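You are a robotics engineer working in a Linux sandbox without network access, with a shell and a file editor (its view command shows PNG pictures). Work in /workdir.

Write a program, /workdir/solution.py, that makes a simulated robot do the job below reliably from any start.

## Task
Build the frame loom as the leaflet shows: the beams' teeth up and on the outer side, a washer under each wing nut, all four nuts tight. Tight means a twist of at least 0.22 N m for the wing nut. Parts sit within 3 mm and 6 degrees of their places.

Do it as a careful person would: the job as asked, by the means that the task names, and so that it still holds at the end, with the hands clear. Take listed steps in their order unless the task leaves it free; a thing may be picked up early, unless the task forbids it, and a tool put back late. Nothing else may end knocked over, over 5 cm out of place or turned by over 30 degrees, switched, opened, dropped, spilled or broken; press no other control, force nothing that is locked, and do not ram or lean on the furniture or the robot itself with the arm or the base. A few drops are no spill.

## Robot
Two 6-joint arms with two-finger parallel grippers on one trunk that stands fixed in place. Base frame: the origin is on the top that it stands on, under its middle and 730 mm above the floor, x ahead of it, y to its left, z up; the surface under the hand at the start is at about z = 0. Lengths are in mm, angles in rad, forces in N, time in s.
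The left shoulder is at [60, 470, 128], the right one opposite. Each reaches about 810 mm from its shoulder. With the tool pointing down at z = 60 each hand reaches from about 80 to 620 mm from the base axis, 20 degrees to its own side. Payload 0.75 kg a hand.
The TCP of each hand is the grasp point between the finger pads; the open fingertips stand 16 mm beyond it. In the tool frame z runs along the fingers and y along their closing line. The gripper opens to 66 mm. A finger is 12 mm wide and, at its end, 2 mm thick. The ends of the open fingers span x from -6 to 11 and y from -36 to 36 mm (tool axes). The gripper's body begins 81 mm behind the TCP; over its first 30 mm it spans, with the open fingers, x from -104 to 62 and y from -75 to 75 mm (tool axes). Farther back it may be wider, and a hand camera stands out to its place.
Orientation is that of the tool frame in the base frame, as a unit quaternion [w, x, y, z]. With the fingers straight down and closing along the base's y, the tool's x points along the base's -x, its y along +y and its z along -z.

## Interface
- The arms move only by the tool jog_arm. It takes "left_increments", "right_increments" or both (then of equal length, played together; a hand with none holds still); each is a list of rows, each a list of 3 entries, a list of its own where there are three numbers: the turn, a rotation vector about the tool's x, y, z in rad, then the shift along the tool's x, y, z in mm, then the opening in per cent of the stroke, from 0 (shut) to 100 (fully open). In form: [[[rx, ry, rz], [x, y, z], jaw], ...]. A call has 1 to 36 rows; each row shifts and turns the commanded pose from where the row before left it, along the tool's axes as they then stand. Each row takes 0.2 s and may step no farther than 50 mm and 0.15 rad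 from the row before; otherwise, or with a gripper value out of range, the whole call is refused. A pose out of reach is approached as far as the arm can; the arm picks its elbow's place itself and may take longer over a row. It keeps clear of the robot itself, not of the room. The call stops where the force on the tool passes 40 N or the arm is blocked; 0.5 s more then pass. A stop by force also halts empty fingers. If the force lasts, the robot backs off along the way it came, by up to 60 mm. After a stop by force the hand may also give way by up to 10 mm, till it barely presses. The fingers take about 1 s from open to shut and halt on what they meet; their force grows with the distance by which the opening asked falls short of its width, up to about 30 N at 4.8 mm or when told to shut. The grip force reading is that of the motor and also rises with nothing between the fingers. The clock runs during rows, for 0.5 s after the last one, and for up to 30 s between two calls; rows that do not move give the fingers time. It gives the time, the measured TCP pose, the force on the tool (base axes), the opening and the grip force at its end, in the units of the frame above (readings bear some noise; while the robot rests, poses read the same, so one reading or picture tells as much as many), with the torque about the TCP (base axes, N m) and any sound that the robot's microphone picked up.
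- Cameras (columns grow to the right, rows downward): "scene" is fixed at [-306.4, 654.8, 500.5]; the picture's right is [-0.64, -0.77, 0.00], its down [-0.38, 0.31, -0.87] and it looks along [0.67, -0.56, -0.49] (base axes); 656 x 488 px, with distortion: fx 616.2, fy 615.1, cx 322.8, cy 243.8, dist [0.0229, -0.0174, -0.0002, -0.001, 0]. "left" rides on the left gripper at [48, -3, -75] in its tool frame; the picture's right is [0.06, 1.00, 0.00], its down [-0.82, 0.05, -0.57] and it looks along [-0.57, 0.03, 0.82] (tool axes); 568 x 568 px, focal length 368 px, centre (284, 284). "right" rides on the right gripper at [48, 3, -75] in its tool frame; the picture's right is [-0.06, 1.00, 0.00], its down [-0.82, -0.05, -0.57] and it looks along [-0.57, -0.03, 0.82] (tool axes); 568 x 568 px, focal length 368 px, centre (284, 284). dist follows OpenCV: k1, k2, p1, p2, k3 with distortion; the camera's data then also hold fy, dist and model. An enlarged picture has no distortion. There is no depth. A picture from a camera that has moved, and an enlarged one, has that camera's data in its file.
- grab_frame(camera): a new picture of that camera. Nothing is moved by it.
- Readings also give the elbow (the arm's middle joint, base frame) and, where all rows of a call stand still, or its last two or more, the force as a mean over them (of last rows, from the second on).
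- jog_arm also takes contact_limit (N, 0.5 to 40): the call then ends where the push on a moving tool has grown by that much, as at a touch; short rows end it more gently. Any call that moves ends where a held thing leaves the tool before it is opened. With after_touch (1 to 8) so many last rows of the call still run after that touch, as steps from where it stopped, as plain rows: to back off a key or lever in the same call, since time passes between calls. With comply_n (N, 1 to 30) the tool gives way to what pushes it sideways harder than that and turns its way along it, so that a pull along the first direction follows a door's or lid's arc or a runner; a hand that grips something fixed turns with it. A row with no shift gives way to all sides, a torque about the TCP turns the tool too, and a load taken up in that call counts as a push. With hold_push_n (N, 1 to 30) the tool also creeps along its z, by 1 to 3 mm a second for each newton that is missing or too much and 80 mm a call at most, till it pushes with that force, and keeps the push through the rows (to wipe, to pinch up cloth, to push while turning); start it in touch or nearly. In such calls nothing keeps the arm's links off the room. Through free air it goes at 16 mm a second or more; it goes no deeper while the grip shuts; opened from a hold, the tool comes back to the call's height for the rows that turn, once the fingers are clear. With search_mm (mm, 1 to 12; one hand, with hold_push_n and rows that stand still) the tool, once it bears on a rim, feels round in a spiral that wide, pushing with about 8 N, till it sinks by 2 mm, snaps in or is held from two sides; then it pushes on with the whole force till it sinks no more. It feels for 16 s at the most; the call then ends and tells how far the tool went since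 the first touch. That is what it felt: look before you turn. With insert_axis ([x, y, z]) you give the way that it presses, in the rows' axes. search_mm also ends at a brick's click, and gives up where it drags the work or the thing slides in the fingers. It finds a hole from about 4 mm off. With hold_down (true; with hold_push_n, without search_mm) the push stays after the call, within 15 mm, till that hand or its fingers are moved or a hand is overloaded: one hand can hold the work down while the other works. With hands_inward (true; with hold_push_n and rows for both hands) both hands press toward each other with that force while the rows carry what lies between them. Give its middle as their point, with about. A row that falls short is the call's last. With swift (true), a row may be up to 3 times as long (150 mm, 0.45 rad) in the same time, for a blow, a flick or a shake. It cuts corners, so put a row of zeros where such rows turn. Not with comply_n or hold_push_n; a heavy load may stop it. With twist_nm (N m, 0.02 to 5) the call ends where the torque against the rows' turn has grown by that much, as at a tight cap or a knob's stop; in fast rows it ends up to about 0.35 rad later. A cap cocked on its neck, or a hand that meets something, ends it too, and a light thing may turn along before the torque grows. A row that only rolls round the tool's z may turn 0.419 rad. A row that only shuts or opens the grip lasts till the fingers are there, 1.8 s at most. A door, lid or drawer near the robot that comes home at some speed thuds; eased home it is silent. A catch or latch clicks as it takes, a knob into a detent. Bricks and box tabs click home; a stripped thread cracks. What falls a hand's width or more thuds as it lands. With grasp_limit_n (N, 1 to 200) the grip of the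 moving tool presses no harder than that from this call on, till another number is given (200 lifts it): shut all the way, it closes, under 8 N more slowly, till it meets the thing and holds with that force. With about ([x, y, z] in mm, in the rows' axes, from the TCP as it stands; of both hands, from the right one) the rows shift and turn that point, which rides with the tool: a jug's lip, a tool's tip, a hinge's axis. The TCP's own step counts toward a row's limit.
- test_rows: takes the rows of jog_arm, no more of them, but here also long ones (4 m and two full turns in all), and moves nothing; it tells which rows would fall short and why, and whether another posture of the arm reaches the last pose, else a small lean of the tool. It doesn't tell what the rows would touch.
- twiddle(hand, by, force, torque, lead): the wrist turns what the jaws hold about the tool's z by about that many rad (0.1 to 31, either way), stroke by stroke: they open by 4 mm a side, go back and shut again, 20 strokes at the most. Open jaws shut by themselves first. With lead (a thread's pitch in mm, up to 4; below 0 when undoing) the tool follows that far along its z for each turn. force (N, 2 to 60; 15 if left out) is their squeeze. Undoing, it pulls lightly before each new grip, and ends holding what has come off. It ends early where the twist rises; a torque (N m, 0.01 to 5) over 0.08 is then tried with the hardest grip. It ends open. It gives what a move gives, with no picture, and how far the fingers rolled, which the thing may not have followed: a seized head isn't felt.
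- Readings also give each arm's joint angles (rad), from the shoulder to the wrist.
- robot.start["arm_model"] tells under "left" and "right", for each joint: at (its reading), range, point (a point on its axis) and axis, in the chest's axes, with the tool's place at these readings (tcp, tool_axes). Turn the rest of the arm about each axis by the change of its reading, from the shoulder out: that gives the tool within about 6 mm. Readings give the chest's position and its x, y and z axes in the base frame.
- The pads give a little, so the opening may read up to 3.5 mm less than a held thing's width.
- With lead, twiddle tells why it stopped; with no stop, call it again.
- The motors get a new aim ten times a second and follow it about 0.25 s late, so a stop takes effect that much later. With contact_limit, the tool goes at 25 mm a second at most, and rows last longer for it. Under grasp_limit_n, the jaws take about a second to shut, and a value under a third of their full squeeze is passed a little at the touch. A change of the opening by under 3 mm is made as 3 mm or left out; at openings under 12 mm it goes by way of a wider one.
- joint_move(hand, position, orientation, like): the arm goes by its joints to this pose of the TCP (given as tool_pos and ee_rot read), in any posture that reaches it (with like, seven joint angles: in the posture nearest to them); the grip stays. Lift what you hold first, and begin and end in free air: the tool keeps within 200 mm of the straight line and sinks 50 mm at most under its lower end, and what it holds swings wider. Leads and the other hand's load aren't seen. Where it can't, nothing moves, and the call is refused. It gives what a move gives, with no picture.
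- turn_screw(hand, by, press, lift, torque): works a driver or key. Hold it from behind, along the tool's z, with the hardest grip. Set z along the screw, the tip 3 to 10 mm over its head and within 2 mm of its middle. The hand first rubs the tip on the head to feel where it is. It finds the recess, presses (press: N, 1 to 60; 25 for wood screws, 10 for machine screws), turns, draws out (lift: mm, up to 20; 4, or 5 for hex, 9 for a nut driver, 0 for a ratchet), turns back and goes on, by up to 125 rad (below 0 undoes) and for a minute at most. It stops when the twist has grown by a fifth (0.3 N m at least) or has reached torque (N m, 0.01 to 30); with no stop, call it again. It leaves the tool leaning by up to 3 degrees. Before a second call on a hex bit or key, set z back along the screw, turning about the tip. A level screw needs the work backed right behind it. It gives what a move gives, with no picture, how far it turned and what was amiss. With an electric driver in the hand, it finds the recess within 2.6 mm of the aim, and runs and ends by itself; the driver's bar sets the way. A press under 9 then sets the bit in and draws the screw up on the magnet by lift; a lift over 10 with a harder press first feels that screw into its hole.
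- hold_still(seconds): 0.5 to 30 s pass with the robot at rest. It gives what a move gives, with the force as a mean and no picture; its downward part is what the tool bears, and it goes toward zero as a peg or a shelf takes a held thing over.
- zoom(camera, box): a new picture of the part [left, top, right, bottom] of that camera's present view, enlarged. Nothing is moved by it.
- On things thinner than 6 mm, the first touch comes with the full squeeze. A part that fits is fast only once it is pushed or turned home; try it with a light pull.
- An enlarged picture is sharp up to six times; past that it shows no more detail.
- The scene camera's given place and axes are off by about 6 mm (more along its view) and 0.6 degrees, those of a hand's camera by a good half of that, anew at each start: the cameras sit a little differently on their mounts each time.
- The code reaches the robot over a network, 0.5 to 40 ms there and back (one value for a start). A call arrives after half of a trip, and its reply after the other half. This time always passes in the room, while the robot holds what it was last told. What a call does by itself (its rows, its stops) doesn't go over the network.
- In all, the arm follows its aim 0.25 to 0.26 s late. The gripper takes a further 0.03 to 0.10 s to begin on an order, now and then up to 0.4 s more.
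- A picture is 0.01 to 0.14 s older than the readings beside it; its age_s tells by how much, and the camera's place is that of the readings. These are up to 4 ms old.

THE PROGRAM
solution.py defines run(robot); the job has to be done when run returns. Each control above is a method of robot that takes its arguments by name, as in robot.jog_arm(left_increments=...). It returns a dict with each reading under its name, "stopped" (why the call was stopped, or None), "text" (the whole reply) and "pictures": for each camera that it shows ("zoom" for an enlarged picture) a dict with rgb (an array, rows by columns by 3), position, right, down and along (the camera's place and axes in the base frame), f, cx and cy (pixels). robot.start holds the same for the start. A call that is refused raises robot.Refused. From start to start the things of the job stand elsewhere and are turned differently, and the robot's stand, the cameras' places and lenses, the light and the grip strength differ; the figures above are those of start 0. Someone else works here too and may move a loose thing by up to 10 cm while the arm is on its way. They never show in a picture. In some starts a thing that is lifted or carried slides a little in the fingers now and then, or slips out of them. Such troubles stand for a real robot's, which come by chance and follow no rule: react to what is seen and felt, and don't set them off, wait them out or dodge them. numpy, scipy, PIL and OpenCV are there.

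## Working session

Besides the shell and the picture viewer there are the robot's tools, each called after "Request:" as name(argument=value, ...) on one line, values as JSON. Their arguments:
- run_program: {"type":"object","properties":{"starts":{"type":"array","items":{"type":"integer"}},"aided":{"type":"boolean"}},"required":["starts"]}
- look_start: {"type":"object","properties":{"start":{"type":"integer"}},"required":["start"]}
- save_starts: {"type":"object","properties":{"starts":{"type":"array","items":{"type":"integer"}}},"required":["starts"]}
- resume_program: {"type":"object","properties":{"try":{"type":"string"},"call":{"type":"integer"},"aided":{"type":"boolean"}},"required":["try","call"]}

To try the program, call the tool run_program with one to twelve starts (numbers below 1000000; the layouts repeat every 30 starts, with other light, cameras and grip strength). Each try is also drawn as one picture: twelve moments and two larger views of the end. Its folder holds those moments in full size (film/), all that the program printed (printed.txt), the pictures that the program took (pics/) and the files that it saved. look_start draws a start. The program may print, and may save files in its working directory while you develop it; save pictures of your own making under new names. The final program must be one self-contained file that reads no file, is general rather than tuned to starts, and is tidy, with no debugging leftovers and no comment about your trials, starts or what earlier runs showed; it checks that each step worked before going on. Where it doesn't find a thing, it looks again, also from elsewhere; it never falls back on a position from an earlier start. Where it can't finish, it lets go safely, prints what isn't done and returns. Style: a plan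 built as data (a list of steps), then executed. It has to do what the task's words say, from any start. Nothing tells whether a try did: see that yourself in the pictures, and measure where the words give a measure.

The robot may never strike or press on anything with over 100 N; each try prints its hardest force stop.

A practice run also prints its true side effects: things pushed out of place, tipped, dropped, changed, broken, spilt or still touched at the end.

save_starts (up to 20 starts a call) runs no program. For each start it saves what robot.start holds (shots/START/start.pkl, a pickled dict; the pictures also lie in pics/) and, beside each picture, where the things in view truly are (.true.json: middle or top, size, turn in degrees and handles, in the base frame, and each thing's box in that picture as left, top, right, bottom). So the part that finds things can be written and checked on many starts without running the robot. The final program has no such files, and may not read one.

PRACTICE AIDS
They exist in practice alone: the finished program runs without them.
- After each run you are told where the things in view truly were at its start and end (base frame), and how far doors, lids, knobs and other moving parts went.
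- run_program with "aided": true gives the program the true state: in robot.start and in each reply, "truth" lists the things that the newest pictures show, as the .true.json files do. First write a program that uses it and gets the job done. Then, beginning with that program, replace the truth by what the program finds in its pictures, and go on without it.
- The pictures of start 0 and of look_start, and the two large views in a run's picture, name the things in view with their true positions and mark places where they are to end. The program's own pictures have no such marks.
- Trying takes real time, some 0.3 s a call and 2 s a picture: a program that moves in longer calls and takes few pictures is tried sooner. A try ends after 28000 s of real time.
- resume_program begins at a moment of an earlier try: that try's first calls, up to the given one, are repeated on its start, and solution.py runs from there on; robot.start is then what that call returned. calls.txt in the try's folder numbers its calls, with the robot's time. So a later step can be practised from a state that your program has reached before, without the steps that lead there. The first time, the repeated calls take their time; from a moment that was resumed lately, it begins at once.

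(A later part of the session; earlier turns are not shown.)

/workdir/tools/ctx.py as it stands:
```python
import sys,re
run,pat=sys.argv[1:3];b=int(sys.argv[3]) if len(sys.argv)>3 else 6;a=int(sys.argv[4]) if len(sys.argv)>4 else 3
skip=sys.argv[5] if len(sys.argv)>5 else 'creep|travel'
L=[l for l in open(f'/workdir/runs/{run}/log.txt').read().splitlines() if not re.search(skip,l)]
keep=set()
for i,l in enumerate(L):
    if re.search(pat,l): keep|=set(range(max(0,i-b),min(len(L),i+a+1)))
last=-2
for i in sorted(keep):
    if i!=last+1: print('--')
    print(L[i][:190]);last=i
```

```bash
cd /workdir; for n in 59 60 62; do echo == $n; python3 tools/ctx.py runs/044_start$n "missed the wing nut on" 5 8 "creep" | cut -c1-200; done
```

```text
== 59
== 60
== 62Traceback (most recent call last):
  File "/workdir/tools/ctx.py", line 4, in <module>
    L=[l for l in open(f'/workdir/runs/{run}/log.txt').read().splitlines() if not re.search(skip,l)]
                  ~~~~^^^^^^^^^^^^^^^^^^^^^^^^^^^^^^^^
FileNotFoundError: [Errno 2] No such file or directory: '/workdir/runs/runs/044_start59/log.txt'
Traceback (most recent call last):
  File "/workdir/tools/ctx.py", line 4, in <module>
    L=[l for l in open(f'/workdir/runs/{run}/log.txt').read().splitlines() if not re.search(skip,l)]
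                  ~~~~^^^^^^^^^^^^^^^^^^^^^^^^^^^^^^^^
FileNotFoundError: [Errno 2] No such file or directory: '/workdir/runs/runs/044_start60/log.txt'
Traceback (most recent call last):
  File "/workdir/tools/ctx.py", line 4, in <module>
    L=[l for l in open(f'/workdir/runs/{run}/log.txt').read().splitlines() if not re.search(skip,l)]
                  ~~~~^^^^^^^^^^^^^^^^^^^^^^^^^^^^^^^^
FileNotFoundError: [Errno 2] No such file or directory: '/workdir/runs/runs/044_start62/log.txt'
```

```bash
cd /workdir; for n in 59 60 62; do echo == $n; python3 tools/ctx.py 044_start$n "missed the wing nut on" 6 9 "creep|travel" | cut -c1-170; done
```

```text
== 59
--
528 t693 STROKE [-0.12 0.35 41.33] -53.23 13.00 0.05
532 t702 STROKE [0.11 -0.04 41.40] -52.41 12.60 0.07
536 t712 STROKE [-0.00 0.16 41.33] -52.91 12.20 0.10
541 t721 STROKE [-0.10 0.14 41.30] -52.83 11.90 0.08
546 t730 STROKE [0.17 0.32 41.60] -52.77 12.20 0.09
550 t740 STROKE [-0.77 -1.51 41.76] -52.81 6.10 0.04
550 t740 TROUBLE wing nut 1 the fingers missed the wing nut on its bolt 
555 t744 fit frame share 0.76 firm 0.61 129 [1.31 1.79 0.62 -0.08 0.10 -2.20]
556 t744 fit wing nut share 0.87 firm 0.82 248 [-0.03 -0.15 0.04 -0.67 0.98 0.01]
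556 t744 CONFIRM wing nut True (0.1 0.1 0.0|0.0 -1.2 0.0) 38.87
560 t748 ALIGN 0.60 -0.43
562 t750 STROKE [-0.32 0.66 40.92] -54.95 13.00 0.06
567 t759 STROKE [-0.84 0.20 40.95] -54.90 13.00 0.07
572 t769 STROKE [-0.24 -0.88 40.66] -55.13 13.00 0.02
577 t780 STROKE [-0.29 -1.56 41.08] -54.97 13.00 0.10
580 t784 TWIST -13.06 0.13 11.90
--
945 t1286 ALIGN 1.21 -2.65
949 t1290 ALIGN 1.03 2.08
951 t1292 STROKE [0.49 -1.10 44.01] -128.47 13.00 0.06
956 t1302 STROKE [-0.08 -2.66 43.96] -128.69 13.00 0.04
962 t1312 ALIGN 1.21 -2.17
964 t1314 STROKE [-0.66 -1.48 36.68] -129.00 15.50 0.05
964 t1314 TROUBLE wing nut 4 the fingers missed the wing nut on its bolt 
969 t1318 fit frame share 0.99 firm 0.97 211 [-0.42 1.06 -0.69 0.08 -0.12 -0.09]
970 t1318 fit wing nut share 0.88 firm 0.80 259 [0.05 -0.23 0.04 -1.50 0.13 0.00]
970 t1318 CONFIRM wing nut True (-0.2 -0.1 0.0|-0.0 1.5 0.0) 43.01
974 t1323 ALIGN 0.91 -1.81
976 t1325 STROKE [-0.06 -0.81 38.96] -130.57 13.00 0.06
982 t1336 ALIGN 0.28 0.92
984 t1338 STROKE [-0.33 -1.29 43.22] -130.14 13.00 0.05
989 t1346 STROKE [-1.22 0.14 44.22] -130.20 13.00 0.06
995 t1358 ALIGN 1.12 -0.57
== 60
--
1010 t1451 ALIGN 1.36 -0.85
1012 t1453 STROKE [1.19 -2.70 38.91] -141.77 11.10 0.05
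1018 t1464 ALIGN 1.13 1.18
1020 t1466 STROKE [0.02 1.79 43.13] -141.89 12.20 0.06
1026 t1478 ALIGN 0.67 -0.22
1028 t1480 STROKE [6.55 -4.25 40.90] -141.62 0.00 0.07
1028 t1480 TROUBLE wing nut 4 the fingers missed the wing nut on its bolt 
1033 t1484 fit frame share 0.42 firm 0.06 67 [3.56 2.98 0.14 0.12 -0.07 1.15]
1033 t1484 fit frame share 0.84 firm 0.79 109 [3.71 8.35 0.17 -0.30 0.10 1.17]
1034 t1484 fit wing nut share 0.92 firm 0.90 164 [0.04 1.01 -0.12 -0.61 0.21 -0.05]
1034 t1484 CONFIRM wing nut True (-0.6 -0.8 -0.1|0.4 -0.5 -0.1) 37.43
1038 t1490 ALIGN 0.47 0.25
1040 t1492 STROKE [-0.28 -0.48 43.17] -81.81 12.80 0.06
1045 t1501 STROKE [0.02 1.18 40.92] -81.08 12.80 0.06
1048 t1509 TWIST 79.67 0.18 12.20
1049 t1509 fit frame share 0.90 firm 0.88 125 [-0.08 1.08 -1.04 0.36 -0.28 0.00]
== 62
--
667 t871 ALIGN 1.85 -2.65
671 t876 ALIGN 1.93 -2.46
673 t877 STROKE [-0.71 -2.15 39.41] -25.96 12.90 0.06
679 t888 ALIGN 0.07 0.33
681 t890 STROKE [-0.83 0.76 42.34] -25.50 12.90 0.10
686 t899 STROKE [1.48 -2.28 43.26] -25.28 8.10 0.07
686 t899 TROUBLE wing nut 2 the fingers missed the wing nut on its bolt 
691 t903 fit frame share 0.82 firm 0.76 136 [3.42 -0.11 -0.24 -0.02 0.00 -1.08]
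692 t903 fit wing nut share 0.86 firm 0.82 238 [-0.15 -0.04 0.03 -0.00 2.40 0.01]
692 t903 CONFIRM wing nut True (-0.1 -0.0 0.0|-0.2 2.4 0.0) 41.72
696 t908 ALIGN 0.39 0.24
698 t910 STROKE [-0.01 -0.73 42.44] -25.26 12.90 0.06
702 t920 STROKE [-0.50 0.44 41.94] -25.14 12.90 0.04
707 t929 STROKE [-0.23 0.08 41.53] -25.14 12.90 0.08
712 t938 STROKE [-0.73 0.46 41.11] -25.22 12.90 0.06
716 t946 STROKE [-0.13 0.24 41.11] -25.26 12.90 0.07
--
989 t1334 ALIGN 0.32 0.91
991 t1336 STROKE [0.16 0.04 42.89] -133.88 12.90 0.06
996 t1345 STROKE [-0.65 0.20 45.78] -134.01 12.90 0.06
1002 t1357 ALIGN 2.25 3.71
1006 t1361 ALIGN 0.93 -1.01
1008 t1363 STROKE [-0.94 -0.72 36.59] -134.12 15.60 0.02
1008 t1363 TROUBLE wing nut 4 the fingers missed the wing nut on its bolt 
1013 t1366 fit frame share 0.96 firm 0.92 173 [-0.25 1.91 1.24 0.23 0.27 -0.02]
1014 t1366 fit wing nut share 0.88 firm 0.86 250 [0.04 0.07 0.05 -0.90 0.17 -0.00]
1014 t1366 CONFIRM wing nut True (0.1 -0.0 0.1|0.0 0.9 -0.0) 41.42
1018 t1371 ALIGN 0.53 -0.43
1020 t1373 STROKE [0.38 -0.26 41.18] -138.18 12.90 0.06
1025 t1382 STROKE [0.08 -1.28 42.09] -138.17 12.90 0.07
1030 t1391 STROKE [0.40 -1.00 41.50] -138.11 12.90 0.05
1035 t1400 STROKE [1.04 -0.75 42.22] -138.01 12.90 0.02
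1039 t1408 STROKE [-0.44 -0.39 41.99] -137.93 12.90 0.09
```

```bash
cd /workdir; awk '$1>=968 && $1<=1034' runs/044_start60/log.txt | cut -c1-230
```

```text
969 t1372   creep [-1.11 -1.50 -1.92 -0.46 -0.45 -0.18] -> [-1.90 -0.72 -2.34 0.09 -0.02 -0.32] lag [-0.63 -0.93 -0.08 0.56 -0.22 0.19] [-1.00 -1.00 1.00 1.00 -1.00 -1.00]
970 t1373   creep [-1.90 -0.72 -6.34 0.09 -0.02 -0.32] -> [0.68 -0.21 -0.67 -0.15 0.22 0.05] lag [-0.48 0.44 -0.31 0.29 -0.15 0.85] [-1.00 1.00 1.00 1.00 -1.00 1.00]
970 t1373 ALIGN 0.71 0.67
972 t1375 STROKE [-1.45 -0.69 42.93] -141.66 12.80 0.06
977 t1385 STROKE [1.01 0.07 44.08] -141.26 12.60 0.09
982 t1397 STROKE [0.08 -1.10 44.45] -141.43 12.20 0.07
987 t1406 STROKE [2.13 -0.23 44.51] -141.40 12.20 0.06
992 t1416   creep [-0.86 -0.71 -10.86 -0.08 -0.02 -0.13] -> [-0.93 -0.23 -2.40 0.32 0.40 -0.13] lag [-0.56 0.69 -0.52 0.21 0.15 0.74] [-1.00 1.00 1.00 -1.00 -1.00 1.00]
993 t1417   creep [-0.93 -0.23 -6.40 0.32 0.40 -0.13] -> [0.19 -0.26 -1.49 0.34 0.06 -0.10] lag [-0.64 1.09 -0.95 0.41 0.48 0.71] [-1.00 1.00 1.00 -1.00 -1.00 1.00]
993 t1417 ALIGN 0.32 1.49
995 t1419 STROKE [0.08 0.34 43.64] -141.41 12.20 0.02
999 t1428 STROKE [0.54 -0.41 42.02] -141.16 12.20 0.06
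1004 t1439 STROKE [-0.94 -1.13 45.01] -141.19 12.20 0.09
1009 t1450   creep [-1.90 -0.59 -10.55 -0.01 0.22 0.11] -> [0.75 0.91 -2.01 0.16 0.25 -0.30] lag [-0.53 0.55 -0.04 0.07 -0.25 0.41] [-1.00 1.00 1.00 -1.00 -1.00 -1.00]
1010 t1451   creep [0.75 0.91 -6.01 0.16 0.25 -0.30] -> [1.36 -0.09 0.85 -0.07 0.30 0.07] lag [-0.47 0.87 -0.78 0.33 0.32 0.88] [-1.00 1.00 1.00 1.00 -1.00 1.00]
1010 t1451 ALIGN 1.36 -0.85
1012 t1453 STROKE [1.19 -2.70 38.91] -141.77 11.10 0.05
1017 t1462   creep [3.66 1.47 -6.93 -0.08 0.00 0.07] -> [0.58 1.41 -2.60 0.18 -0.09 0.09] lag [0.15 0.49 -0.21 0.16 -0.30 0.75] [1.00 1.00 1.00 -1.00 -1.00 1.00]
1018 t1464   creep [0.58 1.41 -6.60 0.18 -0.09 0.09] -> [-1.13 0.06 -1.18 0.42 0.15 -0.26] lag [-0.01 0.70 -0.37 0.51 0.05 0.32] [1.00 1.00 1.00 1.00 -1.00 -1.00]
1018 t1464 ALIGN 1.13 1.18
1020 t1466 STROKE [0.02 1.79 43.13] -141.89 12.20 0.06
1025 t1477   creep [-0.80 -1.03 -8.06 -0.07 -0.18 -0.36] -> [-1.15 0.15 -3.71 0.25 0.15 0.01] lag [-0.60 0.51 -0.23 0.28 -0.26 0.85] [-1.00 1.00 1.00 1.00 -1.00 1.00]
1026 t1478   creep [-1.15 0.15 -7.71 0.25 0.15 0.01] -> [0.12 0.66 0.22 0.41 0.31 0.08] lag [-0.57 0.84 -0.87 0.35 0.57 0.29] [-1.00 1.00 1.00 1.00 -1.00 -1.00]
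1026 t1478 ALIGN 0.67 -0.22
1028 t1480 STROKE [6.55 -4.25 40.90] -141.62 0.00 0.07
1028 t1480 TROUBLE wing nut 4 the fingers missed the wing nut on its bolt 
1033 t1484 fit frame share 0.42 firm 0.06 67 [3.56 2.98 0.14 0.12 -0.07 1.15]
1033 t1484 fit frame share 0.84 firm 0.79 109 [3.71 8.35 0.17 -0.30 0.10 1.17]
1034 t1484 fit wing nut share 0.92 firm 0.90 164 [0.04 1.01 -0.12 -0.61 0.21 -0.05]
1034 t1484 CONFIRM wing nut True (-0.6 -0.8 -0.1|0.4 -0.5 -0.1) 37.43
1034 t1484 travel left (432.2 97.5 87.5|57.4 -170.4 0.4) room 14.00 1
```

```bash
cd /workdir; grep -E "STEP|TROUBLE|STAND|MOVE|DRAG|found|opening|TIP " runs/044_start68/log.txt | awk '$1>=430' | cut -c1-200 | head -120
```

```text
447 t546 STEP washer 4
457 t560 opening 17.00 18
501 t613 opening 17.00 18
537 t647 STEP wing nut 1
537 t647 STAND wing nut right 36.00 21.04 grip 4 [309.62 -179.61 12.09] -> (207.6 -27.8 2.4|23.4 0.9 90.6)
541 t653 TROUBLE wing nut 1 the wing nut does not lie as it seemed to 
544 t657 STAND wing nut right -36.00 24.31 grip 3 [286.92 -197.14 5.91] -> (201.7 -17.5 2.8|23.6 -14.5 -99.7)
553 t669 opening 8.60 10
574 t698 opening 13.00 14
667 t848 STEP wing nut 2
667 t848 STAND wing nut right 36.00 21.18 grip 4 [413.62 -198.73 20.04] -> (207.6 -27.8 2.5|23.6 0.9 90.6)
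671 t853 TROUBLE wing nut 2 the wing nut does not lie as it seemed to 
674 t856 STAND wing nut right -36.00 24.79 grip 3 [388.93 -214.48 9.19] -> (201.7 -17.3 2.9|20.5 -17.3 -77.1)
679 t862 found wing nut (397.2 -196.9 13.4|91.8 -6.0 30.0) 0.90 0.89 75 True [0.26 1.94 -1.26] 
679 t862 TROUBLE wing nut 2 the wing nut is not where it was 
682 t865 STAND wing nut right 36.00 23.83 grip 3 [389.12 -212.60 8.23] -> (219.2 -44.4 2.8|12.5 27.1 128.8)
691 t878 opening 8.60 10
712 t910 opening 13.00 14
808 t1057 STEP wing nut 3
808 t1057 STAND wing nut right 36.00 20.66 grip 3 [495.12 -257.88 7.44] -> (207.5 -32.0 2.4|5.9 23.2 105.8)
819 t1071 opening 0.00 10
821 t1073 TROUBLE wing nut 3 the fingers missed the wing nut 
824 t1076 STAND wing nut right -36.00 24.51 grip 3 [495.04 -256.85 7.91] -> (201.7 -17.5 2.9|25.5 -13.2 -108.4)
827 t1082 TROUBLE wing nut 3 the wing nut does not lie as it seemed to 
830 t1085 STAND wing nut right 36.00 25.38 grip 4 [465.91 -236.53 9.61] -> (218.9 -51.6 3.0|27.9 3.6 88.4)
839 t1097 opening 8.90 10
860 t1125 opening 13.00 14
958 t1268 STEP wing nut 4
958 t1268 MOVE wing nut right [557.52 -186.01 7.03] -> (530.1 -201.9 7.0|88.3 20.4 20.4)
968 t1284 opening 8.90 10
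979 t1296 STAND wing nut right 36.00 16.00 grip 1 [533.80 -213.84 7.00] -> (207.5 -30.0 1.9|12.6 12.6 89.4)
990 t1309 opening 0.00 35
992 t1311 TROUBLE wing nut 4 the fingers missed the wing nut 
995 t1314 STAND wing nut right -36.00 18.76 grip 1 [529.90 -214.91 6.19] -> (200.5 -7.4 2.2|7.8 -19.9 -99.6)
1000 t1321 found wing nut (533.1 -183.3 9.9|-2.6 -159.2 -83.5) 0.95 0.95 72 False [7.49 20.47 3.17] 
1000 t1321 TROUBLE wing nut 4 the wing nut is not where it was 
1003 t1324 MOVE wing nut right [533.19 -175.85 4.82] -> (541.7 -178.6 7.0|51.7 -91.5 -91.5)
1012 t1362 opening 10.80 11
1023 t1374 STAND wing nut right -36.00 22.37 grip 4 [524.02 -181.49 7.00] -> (200.7 -8.1 2.6|6.7 -25.1 -105.5)
1030 t1380 TROUBLE wing nut 4 the wing nut is not where it was 
1057 t1433 found wing nut (493.9 -138.0 26.0|42.3 -174.6 -0.7) 0.72 0.73 21 False [-48.22 40.47 18.99] 
1057 t1433 MOVE wing nut right [493.88 -137.99 17.00] -> (228.0 -62.6 12.7|115.6 66.7 31.1)
1060 t1438 TROUBLE wing nut 4 the wing nut does not lie as it seemed to 
1063 t1441 MOVE wing nut right [494.37 -137.04 16.50] -> (222.0 -54.0 0.0|0.0 -0.0 -165.3)
1072 t1454 opening 8.40 10
1073 t1455 TROUBLE wing nut 4 stopped in row 1 (right hand): the held thing left the tool; the commanded pose is now the measured one 
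1107 t1516 found wing nut (515.8 -152.2 10.6|106.5 70.8 36.3) 0.93 0.91 25 False [26.31 -14.80 10.49] 
1107 t1516 MOVE wing nut right [522.64 -155.27 5.63] -> (516.7 -238.7 7.0|86.7 28.3 28.3)
1116 t1549 opening 9.50 10
1120 t1553 TROUBLE wing nut 4 stopped in row 1 (right hand): the held thing left the tool; the commanded pose is now the measured one 
1154 t1613 found wing nut (523.3 -273.9 18.0|171.7 -45.9 -0.3) 0.76 0.75 22 False [6.63 -34.50 11.01] 
1154 t1613 MOVE wing nut right [523.15 -274.24 9.02] -> (228.0 -62.6 12.7|115.6 66.7 31.1)
1158 t1628 TROUBLE wing nut 4 the wing nut does not lie as it seemed to 
1161 t1631 MOVE wing nut right [525.50 -271.65 3.03] -> (521.6 -261.0 7.0|90.0 2.1 2.1)
1170 t1644 opening 33.50 35
1181 t1655 STAND wing nut right -36.00 22.37 grip 3 [509.19 -273.44 7.00] -> (201.4 -17.5 2.6|22.2 -12.8 -101.5)
1186 t1661 TROUBLE wing nut 4 the wing nut does not lie as it seemed to 
1189 t1664 MOVE wing nut right [522.85 -274.75 5.71] -> (505.8 -250.1 7.0|88.0 21.9 21.9)
1198 t1676 opening 11.90 11
1209 t1687 STAND wing nut right 36.00 22.37 grip 3 [500.18 -267.28 7.00] -> (207.3 -32.1 2.6|6.7 25.1 105.5)
1216 t1694 found wing nut (493.8 -244.5 2.6|-11.1 116.8 115.0) 0.92 0.89 55 True [-11.60 5.16 -4.43] 
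1216 t1694 TROUBLE wing nut 4 the wing nut is not where it was 
1219 t1698 MOVE wing nut right [494.67 -235.53 2.56] -> (473.1 -267.0 7.0|6.2 124.3 124.3)
1228 t1711 opening 7.30 10
1241 t1721 STAND wing nut right 36.00 22.37 grip 4 [463.78 -252.06 7.00] -> (195.3 -15.9 2.6|23.1 6.2 72.0)
1246 t1726 found wing nut (485.0 -298.1 -0.5|0.3 1.6 -13.9) 0.67 0.69 51 False [9.62 -31.76 -7.51] 
1246 t1726 TROUBLE wing nut 4 the wing nut is not where it was 
1249 t1729 MOVE wing nut right [485.26 -298.14 8.49] -> (222.0 -54.0 0.0|0.0 0.0 -13.9)
1258 t1742 opening 13.00 14
1280 t1771 opening 13.00 14
1389 t1933 STEP lease stick
1389 t1933 MOVE lease stick left [121.13 31.12 4.50] -> (138.0 30.0 0.0|0.0 0.0 -7.5)
1398 t1946 opening 18.90 20
1418 t1965 opening 18.90 20
1436 t1984 STEP heddle block 1
1446 t2001 opening 18.90 20
1464 t2024 STEP heddle block 2
1464 t2024 MOVE heddle block right [216.75 -243.77 19.83] -> (270.0 -30.0 0.0|-0.0 -0.0 179.3)
1474 t2042 opening 18.90 20
1495 t2072 opening 19.20 20
1514 t2100 STEP heddle bar
1525 t2113 opening 15.10 16
```

```bash
cd /workdir; awk '$1>=958 && $1<=1260' runs/044_start68/log.txt | grep -E "fit |grip error|in hand|opening|TROUBLE|ALIGN" | cut -c1-150; ls runs/044_start68/fits | tr '\n' ' ' | cut -c1-2000 | grep -oE "\b(09[5-9]|1[0-2][0-9])[0-9]" | tr '\n' ' '; cat tools/fits.py
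```

```text
958 t1268 fit wing nut share 0.74 firm 0.68 233 [-0.09 0.08 -0.06 -1.09 0.88 -0.01]
962 t1277 fit wing nut share 0.89 firm 0.86 255 [-1.20 3.22 -1.30 -3.41 -1.06 -7.35]
967 t1283 ALIGN 2.16 0.44
967 t1283 grip error (-0.2 -2.0 -0.4|0.5 -0.1 -0.2)
968 t1284 opening 8.90 10
973 t1290 fit wing nut share 0.97 firm 0.95 270 [0.23 1.47 -0.19 0.04 -0.68 -5.15]
973 t1290 in hand (20.6 -2.5 5.8|-28.1 -82.3 97.7)
984 t1302 fit wing nut share 0.78 firm 0.78 181 [-4.05 -1.14 -0.23 9.23 -16.77 0.29]
989 t1307 ALIGN 0.69 1.53
989 t1307 grip error (0.8 0.7 -1.2|-0.2 0.7 -0.3)
990 t1309 opening 0.00 35
992 t1311 TROUBLE wing nut 4 the fingers missed the wing nut 
998 t1320 fit wing nut share 0.00 firm 0.02 0 [0.00 0.00 0.00 0.00 0.00 0.00]
1000 t1321 TROUBLE wing nut 4 the wing nut is not where it was 
1006 t1350 fit wing nut share 0.87 firm 0.77 225 [0.63 -0.90 0.04 3.91 -0.50 -2.34]
1011 t1356 ALIGN 1.50 -0.01
1011 t1356 grip error (-0.4 1.4 0.2|-0.1 -0.2 -0.2)
1012 t1362 opening 10.80 11
1017 t1367 fit wing nut share 0.82 firm 0.82 135 [-1.42 -1.59 -1.16 18.86 10.16 -5.03]
1017 t1367 in hand (3.6 -4.9 8.3|-77.1 6.7 7.3)
1028 t1379 fit wing nut share 0.00 firm 0.03 0 [0.00 0.00 0.00 0.00 0.00 0.00]
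1030 t1380 TROUBLE wing nut 4 the wing nut is not where it was 
1060 t1438 fit wing nut share 0.79 firm 0.73 226 [0.42 1.01 -18.50 -63.98 166.86 0.03]
1060 t1438 TROUBLE wing nut 4 the wing nut does not lie as it seemed to 
1066 t1447 fit wing nut share 0.77 firm 0.77 213 [-0.16 -0.22 -0.25 -0.12 0.79 0.39]
1071 t1453 ALIGN 0.69 0.12
1071 t1453 grip error (-0.7 -0.2 -0.1|0.0 0.1 0.1)
1072 t1454 opening 8.40 10
1073 t1455 TROUBLE wing nut 4 stopped in row 1 (right hand): the held thing left the tool; the commanded pose is now the measured one 
1110 t1541 fit wing nut share 0.75 firm 0.72 158 [0.30 1.34 -0.76 2.71 -4.03 -2.26]
1115 t1548 ALIGN 0.69 1.04
1115 t1548 grip error (0.6 0.4 -1.1|0.0 -0.3 0.2)
1116 t1549 opening 9.50 10
1120 t1553 TROUBLE wing nut 4 stopped in row 1 (right hand): the held thing left the tool; the commanded pose is now the measured one 
1158 t1628 fit wing nut share 0.92 firm 0.90 244 [5.81 9.14 -10.43 -50.07 28.04 2.44]
1158 t1628 TROUBLE wing nut 4 the wing nut does not lie as it seemed to 
1164 t1637 fit wing nut share 0.80 firm 0.75 193 [0.64 0.96 2.23 2.31 0.91 0.76]
1169 t1643 ALIGN 0.49 -0.17
1169 t1643 grip error (-0.0 0.5 0.2|0.2 -0.3 -0.3)
1170 t1644 opening 33.50 35
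1175 t1648 fit wing nut share 0.94 firm 0.94 235 [0.41 0.43 0.06 0.45 3.12 -1.61]
1175 t1648 in hand (-6.9 -0.8 5.1|-49.1 40.9 -84.2)
1186 t1661 fit wing nut share 0.74 firm 0.70 199 [0.92 -6.74 3.69 33.56 0.87 -1.66]
1186 t1661 TROUBLE wing nut 4 the wing nut does not lie as it seemed to 
1192 t1669 fit wing nut share 0.91 firm 0.86 246 [0.42 -0.01 -0.77 -2.41 -1.06 -0.97]
1197 t1675 ALIGN 1.00 -0.32
1197 t1675 grip error (-0.6 0.7 0.3|-0.5 0.2 0.0)
1198 t1676 opening 11.90 11
1203 t1680 fit wing nut share 0.76 firm 0.75 155 [1.05 -0.98 -0.74 -10.20 1.13 0.65]
1203 t1680 in hand (3.3 3.9 6.5|3.5 -97.0 144.7)
1214 t1693 fit wing nut share 0.35 firm 0.36 76 [-12.41 6.46 -7.02 -96.80 -33.49 -15.15]
1216 t1694 TROUBLE wing nut 4 the wing nut is not where it was 
1222 t1704 fit wing nut share 0.85 firm 0.85 225 [1.35 0.36 -0.30 1.31 3.56 1.20]
1227 t1710 ALIGN 0.59 2.64
1227 t1710 grip error (0.6 -0.0 -2.6|-0.2 0.0 -0.1)
1228 t1711 opening 7.30 10
1233 t1714 fit wing nut share 0.02 firm 0.04 4 [-0.32 -0.32 -0.30 0.74 -0.28 -0.53]
1235 t1714 fit wing nut share 0.16 firm 0.11 37 [0.38 -0.79 2.27 1.27 -1.37 -3.25]
1244 t1725 fit wing nut share 0.00 firm 0.02 0 [0.00 0.00 0.00 0.00 0.00 0.00]
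1246 t1726 TROUBLE wing nut 4 the wing nut is not where it was 
1252 t1736 fit wing nut share 0.83 firm 0.78 231 [-0.28 -0.51 0.07 -8.33 2.30 -179.20]
1257 t1741 ALIGN 1.02 -2.01
1257 t1741 grip error (0.9 -0.5 2.0|-0.1 0.1 -0.0)
1258 t1742 opening 13.00 14
0951 0957 0958 0962 0973 0984 0998 1006 1017 1028 1060 1066 1110 1158 1164 1175 1186 1192 1203 1214 1222 1233 1235 1244 1252 1263 1274 1285 1286 import sys,cv2,numpy as np
run,size,cols=sys.argv[1],int(sys.argv[2]),int(sys.argv[3]);ims=[]
for n in sys.argv[4:]:
    r=run
    if ':' in n: r,n=n.split(':')
    im=cv2.resize(cv2.imread(f'/workdir/runs/{r}/fits/{int(n):04d}.jpg'),(size,size),interpolation=cv2.INTER_AREA);cv2.putText(im,n,(4,16),0,.55,(0,0,255),2);ims.append(im)
while len(ims)%cols: ims.append(0*ims[0])
cv2.imwrite('/workdir/tmp/a.jpg',np.vstack([np.hstack(ims[i:i+cols]) for i in range(0,len(ims),cols)]),[1,90])
```

```bash
cd /workdir; cat src/25_parts.py
```

```text
# ---------------------------------------------------------------- the loom's parts and the hand

RAIL, BEAM_TOP, BOLT_TOP, PEG_TOP = 20.0, 36.0, 45.0, 34.0
BOLTS = [(x, y) for x in (-130, 130) for y in (-85, 85)]
TIP = np.array([3.15, 0, 16.0])
PAD = shift(3.15, 0, 13.0)
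FINGER = [(16, -1.95, 8.25, 0, 1.7), (-10, -9.1, 13.7, 2.05, 12.7), (-36, -20, 22, 4, 25), (-76, -26, 26, 7, 28)]


def frame_shape():
    s = Shape(1.0)
    for y in (-85, 85):
        s.box(0, y, 300, 28, 2, RAIL, WOOD, 1.2)
        for x in (-130, 130):
            s.post(x, y, 2.85, RAIL, BOLT_TOP, STEEL, 0.9)
        for x in (-60, 2, 48):
            s.post(x, y, 2.85, RAIL, PEG_TOP, BRASS, 0.9)
    for x in (-95, 95):
        s.box(x, 0, 28, 150, 2, 14, WOOD, 1.2)
    return s.done()


def slat_shape(width, length, height, stuff, teeth=()):
    s = Shape(1.0)
    s.box(0, 0, width, length, 0, height, stuff, 0.5)
    for y in (-85, 85):
        s.hole(0, y, 3.4, 0, height)
    for y in teeth:
        s.box(11, y, 8, 5.8, height, 23, TOOTH, 0.9)
    return s.done()


def bar_shape():
    s = Shape(1.0)
    s.box(0, 0, 16, 196, 4, 20, WOOD, 0.6)
    for y in (-104.5, 104.5):
        s.box(0, y, 24, 13, 0, 24, CAP, 1.0)
    return s.done()


def block_shape():
    s = Shape(0.5)
    s.box(0, 0, 64, 20, 0, 8.9, BLUE, 0.5)
    s.box(0, 0, 32, 20, 7, 24, BLUE, 0.5)
    for side in (-1, 1):
        s.plate([(side * x, z) for x, z in ((8.6, 22), (16, 22), (16, 40), (10.45, 40), (8.6, 37))], 20, BLUE, 0.5)
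        s.hole(side * 23, 0, 3.45, 0, 8.9)
    return s.done()


def nut_shape():
    s = Shape(0.25)
    s.post(0, 0, 7, 0, 9, BRASS, 0.7, loose=True)
    s.hole(0, 0, 3.35, 0, 9, BORE)
    wing = (6.4, 2.6), (12, 4.3), (17.5, 11.3), (16.45, 16.5), (14.6, 18), (10.2, 17.85), (5.6, 8.9)
    for side in (-1, 1):
        s.plate([(side * x, z) for x, z in wing], 3.0, BRASS, 0.3)
    return s.done()


def washer_shape():
    s = Shape(0.25)
    s.post(0, 0, 8.97, 0, 1.6, SHINY, 0.1, loose=True)
    s.hole(0, 0, 3.33, 0, 1.6)
    return s.done()


@lru_cache(100)
def hand_shape(opening, body=True, step=2.0):
    s = Shape(step)
    for side in (-1, 1):
        cuts = [rectangle(x0, x1, side * (opening / 2 + y0), side * (opening / 2 + y1), z)
                for z, x0, x1, y0, y1 in FINGER]
        for low, high in zip(cuts, cuts[1:]):
            s.loft(low, high, DARK)
    if body:
        s.box(0, 0, 64, 150, -200, -76, DARK)
        s.box(53, 0, 22, 16, -94, -66, DARK)
        s.box(-67, 0, 74, 52, -140, -83, DARK)
    s.done()
    s.lot[s.X[:, 2] < -4] = np.inf
    return s


def board_shape():
    s = Shape(1.0)
    s.box(0, 0, 130, 170, 0, 8, SLATE, 0.8)
    s.loft(rectangle(-34.5, -29.5, -80, 80, 8), rectangle(-34.5, -29.5, -80, 80, 16), SLATE, edges=False)
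    return s.done()


def leaflet_shape():
    s = Shape(2.0)
    s.plate([(0, 3.5), (2, 2.5), (153, 263), (151, 264)], 420, PAPER)
    return s.done()


def stand_shape():
    """The robot's trunk, the feet of its arms, the wall, and the leaflet of the job next to this one."""
    s = Shape(2.0)
    s.post(0, 0, 55, 0, 110, DARK)
    s.loft(rectangle(-35, 20, -25, 25, 100), rectangle(-215, -160, -25, 25, 600), DARK)
    for y in (-470, 470):
        s.post(60, y, 112, 0, 25, DARK)
        s.post(60, y, 97, 0, 170, DARK)
    s.loft(rectangle(700, 800, -900, 900, 0), rectangle(700, 800, -900, 900, 900), DARK, edges=False)
    s.loft(rectangle(500, 700, -900, -420, 0), rectangle(655, 700, -900, -420, 270), DARK, edges=False)
    return s.done()


MOUNTING, TURNING, MOVING = range(3)


class Grip:
    """What a grip is good for; its point, closing direction and width; where on the pads the point is to lie."""

    def __init__(self, use, point, axis, width, pad=PAD):
        self.use, self.point, self.axis, self.width, self.pad = use, np.array(point, float), axis, width, pad


def slat_grips(height, width):
    return [Grip(MOVING if y else MOUNTING, (0, y, height), EX, width) for y in (0, -38, 38, -72, 72)]


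def side_grips(x, height, span):
    return [Grip(MOVING, (x, y, height / 2), EZ, height) for y in (0, -38, 38, -72, 72) if abs(y) < span]


class Kind:
    """A sort of thing: how many there are, the stuffs it is known by, and its grips.

    It rests upright or as given by (tilt, roll); after a fall also tumbled round its length by the given angles.
    """

    def __init__(self, name, count, shape, stuffs, period, grips=(), rests=(), tumbles=()):
        def resting(R):
            return grounded(shape, pose(R) @ shift(*-shape.middle))

        self.name, self.count, self.shape, self.stuffs, self.period = name, count, shape, stuffs, rad(period)
        self.grips = grips
        self.rests = [resting(rot_x(rad(tilt)) @ rot_z(rad(roll))) for tilt, roll in [(0, 0), *rests]]
        self.tumbles = [resting(rot_y(rad(angle))) for angle in tumbles]

    def spread(self, T):
        """How a thing may lie that rests on a level face."""
        return spread_of(10, 1, 5 if self is NUT else 1, 0.01 if self is WASHER else 10)

    def propped(self, T):
        """How a thing may lie that has fallen on to something."""
        return spread_of(10, 12, 10, 10)

    def brink(self, T):
        """An attitude from which a thing that lies tumbled at T falls nearer to upright, or None."""
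        lie = deg(np.arctan2(-T[2, 0], T[2, 2]))
        if self is NUT:
            return rot_x(rad(130)) if T[2, 2] < -0.8 else None
        if self is WASHER:
            return rot_y(rad(np.clip(lie, -50, 50)))
        return rot_y(rad(127 if abs(lie) > 125 else 48 * np.sign(lie))) if self.tumbles else None


def lowest(shape, T):
    return apply(T, shape.tips)[:, 2].min()


def grounded(shape, T):
    return shift(z=-lowest(shape, T)) @ T


FRAME = Kind('frame', 1, frame_shape(), [WOOD, BRASS], 360, [Grip(MOVING, (-15, y, 11), EY, 28) for y in (-85, 85)])
WARP_BEAM = Kind('warp beam', 2, slat_shape(30, 210, 16, BEAM, range(-54, 55, 9)), [BEAM], 360,
                 slat_grips(6.5, 30) + side_grips(-7, 16, 100) + side_grips(10, 23, 54), tumbles=(90, -90, -162.4))
STICK = Kind('lease stick', 1, slat_shape(20, 200, 9, RED), [RED], 180,
             slat_grips(4.3, 20) + side_grips(0, 9, 100), tumbles=(90,))
BAR = Kind('heddle bar', 1, bar_shape(), [WOOD, CAP], 180, slat_grips(10, 16))
BLOCK = Kind('heddle block', 2, block_shape(), [BLUE], 360,
             [Grip(MOUNTING, (0, 0, 15), EY, 20), Grip(TURNING, (0, 0, 27), EX, 32), Grip(MOVING, (0, 0, 20), EZ, 40)],
             [(90, 0)])
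NUT = Kind('wing nut', 4, nut_shape(), [BRASS], 360,
           [Grip(MOUNTING, (0, 0, 4.7), EY, 14, shift(0.6, 0, 13)), Grip(TURNING, (0, 0, 12), EX, 35),
            Grip(MOVING, (0, 0, 5.5), EZ, 11)]
           + [Grip(TURNING, (13 * side, 0, 13), unit([0.84 * side, 0, -0.54]), 10) for side in (-1, 1)],
           [(90, 0), (90, 18.6), (90, -18.6), (121, 0)], tumbles=(180,))
WASHER = Kind('washer', 4, washer_shape(), [SHINY], 1,
              [Grip(MOUNTING, (0, 0, 0.8), rot_z(rad(yaw))[:, 0], 18) for yaw in range(0, 180, 30)])
BOARD = Kind('parts board', 1, board_shape(), [SLATE], 180)
LEAFLET = Kind('leaflet', 1, leaflet_shape(), [PAPER], 360)
STAND = Kind('stand', 1, stand_shape(), [DARK], 360)
KINDS = [FRAME, BOARD, WARP_BEAM, STICK, BAR, BLOCK, NUT, WASHER]
# ridges that a washer overhangs on both sides: their distance from the middle, half length and height
RIDGES = {BOARD: (32, 80, 16), BLOCK: (13.2, 10, 40)}
```

```bash
cd /workdir; cat src/30_vision.py
```

```text
# ---------------------------------------------------------------- pictures

# hue (degrees), saturation and log brightness, all against the table's grey
ANY = (-9, 9)
COLOURS = {WOOD: ((-68, -46), (0.26, 0.72), ANY), BRASS: ((-100, -58), (0.62, 9), ANY),
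           BEAM: ((-45, -22), (0.30, 0.9), ANY), RED: ((-20, 0), (0.40, 9), ANY),
           BLUE: ((118, 168), (0.13, 9), ANY), CAP: ((-50, -22), (0.22, 0.6), (-9, -0.2)),
           STEEL: (None, (-9, 0.22), (-0.45, 9)), TOOTH: (None, (-9, 0.27), (-0.35, 9)),
           DARK: (None, (-9, 0.3), (-9, -0.5)), SLATE: (None, (-9, 0.12), (-9, -0.3)),
           PAPER: (None, (-9, 0.22), (0.1, 9)), SHINY: (None, (-9, 0.22), ANY),
           HOLE: (None, ANY, ANY), BORE: (None, ANY, ANY)}
# the same, widened for edges, which have to be found in glare and shade too
EDGE_COLOURS = {**COLOURS, WOOD: ((-68, -46), (0.17, 0.72), ANY), BEAM: ((-48, -18), (0.14, 0.9), ANY),
                RED: ((-22, 2), (0.2, 9), ANY), TOOTH: (None, (-9, 0.27), (-0.85, 9))}
HUED = np.array([COLOURS[stuff][0] is not None for stuff in range(len(COLOURS))])


def within(x, span, soft):
    return np.clip(np.minimum(x - span[0], span[1] - x) / soft + 0.5, 0, 1)


def like(colours, ranges):
    hue, saturation, light = colours
    hues, saturations, lights = ranges
    score = within(saturation, saturations, 0.1) * within(light, lights, 0.2)
    return score if hues is None else score * within(hue, hues, 6)


class View:
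    """A picture, the pose T of its camera, and the pixels that the fingers block."""

    def __init__(self, picture, grey):
        self.rgb, self.T = picture['rgb'], None
        self.f, self.c = float(picture['f']), np.array([picture['cx'], picture['cy']]) - 0.5
        self.size = np.array(self.rgb.shape[1::-1])
        self.cache, self.blocked = {}, np.zeros(self.rgb.shape[:2], bool)
        self.grey = self.table_grey(grey)

    def table_grey(self, usual):
        L = np.log(cv2.resize(self.rgb, None, fx=0.125, fy=0.125, interpolation=cv2.INTER_AREA) + 6.0).reshape(-1, 3)
        if usual is None:
            return np.median(L[(np.ptp(L, axis=1) < 0.25) & (L.mean(1) > np.log(70))], 0)
        light = (L - usual).mean(1)
        plain = light[(np.ptp(L - usual, axis=1) < 0.045) & (abs(light - 0.05) < 0.33)]
        return usual + np.median(np.r_[plain, np.zeros(len(L) // 25)])

    def smooth(self, sigma):
        if sigma not in self.cache:
            self.cache[sigma] = cv2.GaussianBlur(self.rgb.astype(np.float32), (0, 0), sigma)
        return self.cache[sigma]

    def pixels(self, points):
        local = (points - self.T[:3, 3]) @ self.T[:3, :3]
        return local[..., :2] / np.maximum(local[..., 2:], 1.0) * self.f + self.c, local[..., 2]

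    def ground(self, pixels, z):
        """Where the rays of these pixels meet the level z."""
        xy = (np.asarray(pixels, float) - self.c) / self.f
        rays = np.concatenate([xy, np.ones_like(xy[..., :1])], -1) @ self.T[:3, :3].T
        return self.T[:3, 3] + rays * (z - self.T[2, 3]) / np.minimum(rays[..., 2:], -0.02)

    def colours(self, rgb):
        L = np.log(rgb + 6) - self.grey.astype(np.float32)
        u, v = L[..., 0] - L[..., 1], L[..., 2] - L[..., 1]
        return deg(np.arctan2(v, u)), np.hypot(u, v), L.mean(-1)

    def likeness(self, stuff):
        if 'colours' not in self.cache:
            self.cache['colours'] = self.colours(self.smooth(1.2))
        if ('like', stuff) not in self.cache:
            score = like(self.cache['colours'], COLOURS[stuff])
            if stuff == SHINY:
                width = int(12 * self.f / self.T[2, 3]) | 1
                rise = cv2.morphologyEx(self.cache['colours'][2], cv2.MORPH_TOPHAT, np.ones((width, width)))
                score *= within(rise, (0.2, 9), 0.15) * within(self.cache['colours'][2], (-0.6, 9), 0.2)
            self.cache['like', stuff] = score.astype(np.float32)
        return self.cache['like', stuff]

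    def scale(self, point):
        """Pixels to the millimetre at this point."""
        return self.f / max(20.0, self.pixels(point)[1])

    def cover(self, shape, T, mm):
        """The pixels that the shape covers, with a rim."""
        width = int(2 * mm * self.scale(apply(T, shape.middle))) | 1
        return cv2.dilate((self.paint(shape, T) >= 0).astype(np.uint8), np.ones((width, width))) > 0

    def paint(self, shape, T, project=None, size=None):
        """A picture of the shape's stuffs, with -1 beside it."""
        canvas = np.full((self.size if size is None else size)[::-1], -1, np.int16)
        for i in np.argsort(-norm(apply(T, shape.middles) - self.T[:3, 3], axis=1)):
            at, depth = (project or self.pixels)(apply(T, shape.corners[i]))
            if depth.min() > 1:
                hull = cv2.convexHull((np.clip(at, -3e4, 3e4) * 8).round().astype(np.int32))
                cv2.fillConvexPoly(canvas, hull, int(shape.stuffs[i]), shift=3)
        return canvas


def find_edges(view, shape, T, reach, blockers, spacing=4.0):
    """Looks along the normals of the shape's contour for the edges in the picture."""
    eye = apply(inv(T), view.T[:3, 3])
    X, out, shows = shape.outline(eye)
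    W = apply(T, X)
    at, depth = view.pixels(W)
    along = view.pixels(W + 0.1 * shape.t @ T[:3, :3].T)[0] - at
    dense = np.where(shape.kind == EDGE, 1.0, 2.0)
    k = np.nonzero(shows & (depth > 15) & (at > 3).all(1) & (at < view.size - 4).all(1)
                   & (shape.lot < norm(along, axis=1) * 10 * shape.length * dense / spacing))[0]
    k = k[~view.blocked[at[k, 1].round().astype(int), at[k, 0].round().astype(int)]]
    beside, others = X[k] + 0.3 * out[k], shape.owner[k, None] != np.arange(len(shape.stuffs))
    alike = others & (shape.stuff[k, None] == shape.stuffs)
    k = k[~shape.hides(eye, beside, others, -0.1) & ~shape.hides(eye, 2 * beside - eye, alike, -0.1)]
    for other, place in blockers:
        origin, points = apply(inv(place), view.T[:3, 3]), apply(inv(place), W[k] + 0.5 * EZ)
        hidden, alike = other.hides(origin, points), shape.stuff[k, None] == other.stuffs
        k = k[~(hidden | other.hides(origin, 2 * points - origin, alike) if alike.any() else hidden)]
    if len(k) == 0:
        return None
    W, at, stuff, along = W[k], at[k], shape.stuff[k], unit(along[k])
    normal = along[:, ::-1] * [1, -1]
    normal *= np.sign(dot(normal, view.pixels(W + 0.1 * out[k] @ T[:3, :3].T)[0] - at))[:, None]
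    pitch = 1.0 if reach < 16 else 2.0
    n = int(np.ceil(reach / pitch)) + 3
    steps = np.arange(-n, n + 1) * pitch
    line = at[:, None] + steps[None, :, None] * normal[:, None]
    profile = sum(cv2.remap(view.smooth(0.7 * pitch), (line + s * along[:, None]).astype(np.float32), None,
                            cv2.INTER_LINEAR, borderMode=cv2.BORDER_REPLICATE) for s in (-1.3, 0, 1.3)) / 3
    colours = view.colours(profile)
    change = (profile[:, 2:] - profile[:, :-2]) / np.exp(view.grey).astype(np.float32)
    light = change.mean(-1)
    slope = np.sqrt(dot(change, change) - 2.6 * light ** 2)
    inside = np.zeros(profile.shape[:2])
    for s in np.unique(stuff):
        inside[stuff == s] = like([c[stuff == s] for c in colours], EDGE_COLOURS[s])
    strength = slope[:, 2:-2]
    peak = (strength >= slope[:, 1:-3]) & (strength > slope[:, 3:-1])
    score = peak * strength ** 2 / (strength ** 2 + 0.07 ** 2) * np.maximum(inside[:, 1:-5], inside[:, :-6])
    score *= 1 - 0.9 * HUED[stuff, None] * np.minimum(inside[:, 5:-1], inside[:, 6:])
    score *= (stuff != HOLE)[:, None] | (light[:, 2:-2] < 0)
    best = (score * (0.3 + strength) * np.exp(-(steps[3:-3] / reach) ** 2)).argmax(1)
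    rows = np.arange(len(k))
    a, b, c = (slope[rows, best + j] for j in (1, 2, 3))
    offset = steps[best + 3] + pitch * np.clip(0.5 * (a - c) / np.minimum(a - 2 * b + c, -1e-9), -0.5, 0.5)
    weight = np.where(score[rows, best] > 0.2, score[rows, best], 0)
    return dict(k=k, X=X[k], normal=normal, found=at + offset[:, None] * normal, weight=weight, view=view,
                leeway=np.maximum(1.5, 0.3 * view.f / depth[k]))


def misses(edges, T):
    """Pixel misses along the normals, and their slopes against a nudge of T."""
    view, normal = edges['view'], edges['normal']
    W = apply(T, edges['X'])
    at, depth = view.pixels(W)
    slope = np.c_[normal, -dot(normal, at - view.c) / view.f] * (view.f / depth)[:, None] @ view.T[:3, :3].T
    return dot(edges['found'] - at, normal), np.hstack([slope, np.cross(W - T[:3, 3], slope)])


class Fit:
    """The pose near guess (covariance: spread) at which the shape's contour lies on the pictures' edges.

    share is the part of the contour that does; firm is the same for the worst direction, as of a slat's ends.
    """

    def __init__(self, shape, guess, spread, views, mm, blockers=()):
        self.T, self.covariance, self.share, self.firm, self.count = guess, spread, 0.0, 0.0, 0
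        prior = np.linalg.inv(spread)
        scale = max(view.scale(apply(guess, shape.middle)) for view in views)
        first, last = np.clip(mm * scale, 5, 80), max(3.0, 0.5 * scale)
        for reach in np.r_[np.geomspace(first, last, 2 + int(2 * np.log(max(1, first / last)))), last]:
            self.edges = [e for e in (find_edges(view, shape, self.T, reach, blockers) for view in views) if e]
            if not self.edges:
                return
            weight, leeway = (np.concatenate([e[key] for e in self.edges]) for key in ('weight', 'leeway'))
            for soft in reach * np.array([0.6, 0.4, 0.25, 0.18]):
                miss, J = map(np.concatenate, zip(*[misses(e, self.T) for e in self.edges]))
                w = weight / (1 + (miss / np.maximum(soft, leeway / 2)) ** 2) ** 2 / max(1.0, 0.3 * reach) ** 2
                H = J.T * w @ J + prior
                self.T = nudge(self.T, np.linalg.solve(H, J.T * w @ miss + prior @ gap(self.T, guess)))
        good = (weight > 0) & (abs(miss) < leeway)
        telling = (unit(J[:, :3]) @ self.T[:3, :3]) ** 2
        self.covariance, self.share, self.count = np.linalg.inv(H), good.mean(), good.sum()
        self.firm = ((good @ telling + 3) / (telling.sum(0) + 3)).min()

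    @property
    def merit(self):
        return self.count * self.share * self.firm


def best_fit(shape, guesses, spread, view, mm, blockers=()):
    return max((Fit(shape, T, spread, [view], mm, blockers) for T in guesses), key=lambda f: f.merit)


def spread_of(across, up, tilt, turn):
    """A pose's covariance from millimetres and degrees."""
    return np.diag(np.r_[across, across, up, rad([tilt, tilt, turn])] ** 2)


def spread_about(T, centre, mm, degrees):
    """The covariance of T if it swings about centre."""
    A = np.eye(6)
    A[:3, 3:] = np.cross(np.eye(3), T[:3, 3] - centre).T
    return A @ spread_of(mm, mm, degrees, degrees) @ A.T


def on_bench(point):
    return 20 < point[0] < 700 and -420 < point[1] < 620


def patches(view, kind, free, level):
    """The middles of the patches of the kind's colour, largest first, with their share of its size."""
    mask = ((view.likeness(kind.stuffs[0]) > 0.5) & free).astype(np.uint8)
    mask = cv2.morphologyEx(mask, cv2.MORPH_CLOSE, np.ones((5, 5)))
    _, _, stats, middles = cv2.connectedComponentsWithStats(mask)
    sides = np.sort(np.ptp(kind.shape.tips, axis=0))
    found = []
    for area, middle in zip(stats[1:, 4], middles[1:]):
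        point = view.ground(middle, level + kind.shape.middle[2])
        share = area / view.scale(point) ** 2 / (sides[1] * sides[2])
        if 0.1 < share < 2.5 and area > 25 and norm(point - view.T[:3, 3]) < 650 and on_bench(point):
            found.append((share, point))
    return sorted(found, key=lambda patch: -patch[0])


def match(view, kind, rests, centre, free, level):
    """The likeliest poses near centre, by laying the kind's outline on its colours."""
    half, play, grain = 56, 36, kind.shape.size / 40
    steps = np.arange(-half - play, half + play) * grain
    plane = np.stack(np.meshgrid(centre[0] + steps, centre[1] + steps, centre[2]), -1)[:, :, 0]
    at = view.pixels(plane)[0].astype(np.float32)
    layers = {stuff: cv2.remap((view.likeness(stuff) - 0.4) * free, at, None, cv2.INTER_LINEAR)
              for stuff in kind.stuffs}

    def project(points):
        pixels, depth = view.pixels(points)
        return (view.ground(pixels, centre[2]) - centre)[:, :2] / grain + half, depth

    peaks = []
    for rest in rests:
        ring = []
        for yaw in np.arange(0, kind.period, rad(5 if kind.shape.size > 50 else 15)):
            T = flat(centre[0], centre[1], yaw, level) @ rest
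            stencil = view.paint(kind.shape, T, project, (2 * half, 2 * half))
            score = sum(cv2.matchTemplate(layer, (stencil == stuff).astype(np.float32), cv2.TM_CCORR)
                        for stuff, layer in layers.items())
            _, best, _, (i, j) = cv2.minMaxLoc(score)
            ring.append((best, shift((i - play) * grain, (j - play) * grain) @ T))
        peaks += [peak for i, peak in enumerate(ring)
                  if peak[0] >= max(ring[i - 1][0], ring[(i + 1) % len(ring)][0])]
    peaks.sort(key=lambda peak: -peak[0])
    return [T for score, T in peaks[:2 + 2 * len(rests)] if score > 0.85 * peaks[0][0] > 0]


def specks(view, free):
    """How much, and at which pixels, things stand out that are nowhere longer than a washer."""
    light = view.smooth(0.7).mean(-1) / np.float32(np.exp(view.grey).mean())
    half = int(13 * view.f / view.T[2, 3])
    ends = [np.round(half * rot_z(a)[:2, 0]).astype(int) for a in np.arange(12) * np.pi / 12]
    strokes = [cv2.line(np.zeros((2 * half + 1,) * 2, np.uint8), (half + end).tolist(), (half - end).tolist(), 1)
               for end in ends]
    rise = light - np.max([cv2.morphologyEx(light, cv2.MORPH_OPEN, stroke) for stroke in strokes], 0)
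    dip = np.min([cv2.morphologyEx(light, cv2.MORPH_CLOSE, stroke) for stroke in strokes], 0) - light
    score = cv2.GaussianBlur(np.clip(np.maximum(rise, dip) - 0.03, 0, 0.3) * free, (0, 0), half / 3)
    rows, columns = np.nonzero((score == cv2.dilate(score, np.ones((2 * half + 1,) * 2))) & (score > 0.002))
    return list(zip(score[rows, columns], np.c_[columns, rows]))


def match_edges(view, shape, poses, free):
    """The poses, each shifted on the level to where its contour lies best on the picture's edges; best first."""
    grain = view.scale(poses[0][:3, 3]) / 2.5
    small = cv2.resize(view.smooth(0.6 * grain), None, fx=1 / grain, fy=1 / grain, interpolation=cv2.INTER_AREA)
    gx, gy = (cv2.Sobel(small / np.exp(view.grey).astype(np.float32), -1, i, 1 - i) / 8 for i in (1, 0))
    layers = np.stack([dot(gx, gx) - dot(gy, gy), 2 * dot(gx, gy)], -1) / (dot(gx, gx) + dot(gy, gy) + 0.001)[..., None]
    layers *= cv2.resize(free.astype(np.float32), small.shape[1::-1])[..., None]
    half, found = int(2.5 * shape.size) + 3, []
    for T in poses:
        eye, centre = apply(inv(T), view.T[:3, 3]), view.pixels(T[:3, 3])[0]
        X, out, shows = shape.outline(eye)
        at, beside = (view.pixels(apply(T, points[shows]))[0] for points in (X, X + 0.1 * out))
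        nx, ny = unit(beside - at).T
        stencil = np.zeros((2 * half + 1, 2 * half + 1, 2), np.float32)
        columns, rows = np.clip((at - centre) / grain + half, 0, 2 * half).round().astype(int).T
        stencil[rows, columns] = np.c_[nx * nx - ny * ny, 2 * nx * ny]
        score = cv2.matchTemplate(layers, stencil, cv2.TM_CCORR) / norm(stencil)
        _, best, _, corner = cv2.minMaxLoc(score)
        found.append((best, pose(T[:3, :3], view.ground((np.add(corner, half) + 0.5) * grain - 0.5, T[2, 3]))))
    return [T for _, T in sorted(found, key=lambda peak: -peak[0])]


def filling(view, kind, T, free):
    """How much of the thing shows in the picture, and how much of that has the right colour."""
    painted = view.paint(kind.shape, T)
    whole = view.paint(kind.shape, T, lambda points: (view.pixels(points)[0] / 4 + 200, view.pixels(points)[1]),
                       (540, 540))
    shows = (painted == kind.stuffs[0]) & free
    if not shows.any():
        return 0.0, 0.0
    return shows.sum() / max(shows.sum(), 16 * (whole == kind.stuffs[0]).sum()), view.likeness(kind.stuffs[0])[shows].mean()
```

```bash
cd /workdir; python3 tools/fits.py 044_start68 250 5 962 973 984 998 1006 1017 1028 1060 1066 1110 1158 1164 1175 1186 1192 1203 1214 1222 1233 1252
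```

```text
(no output)
```

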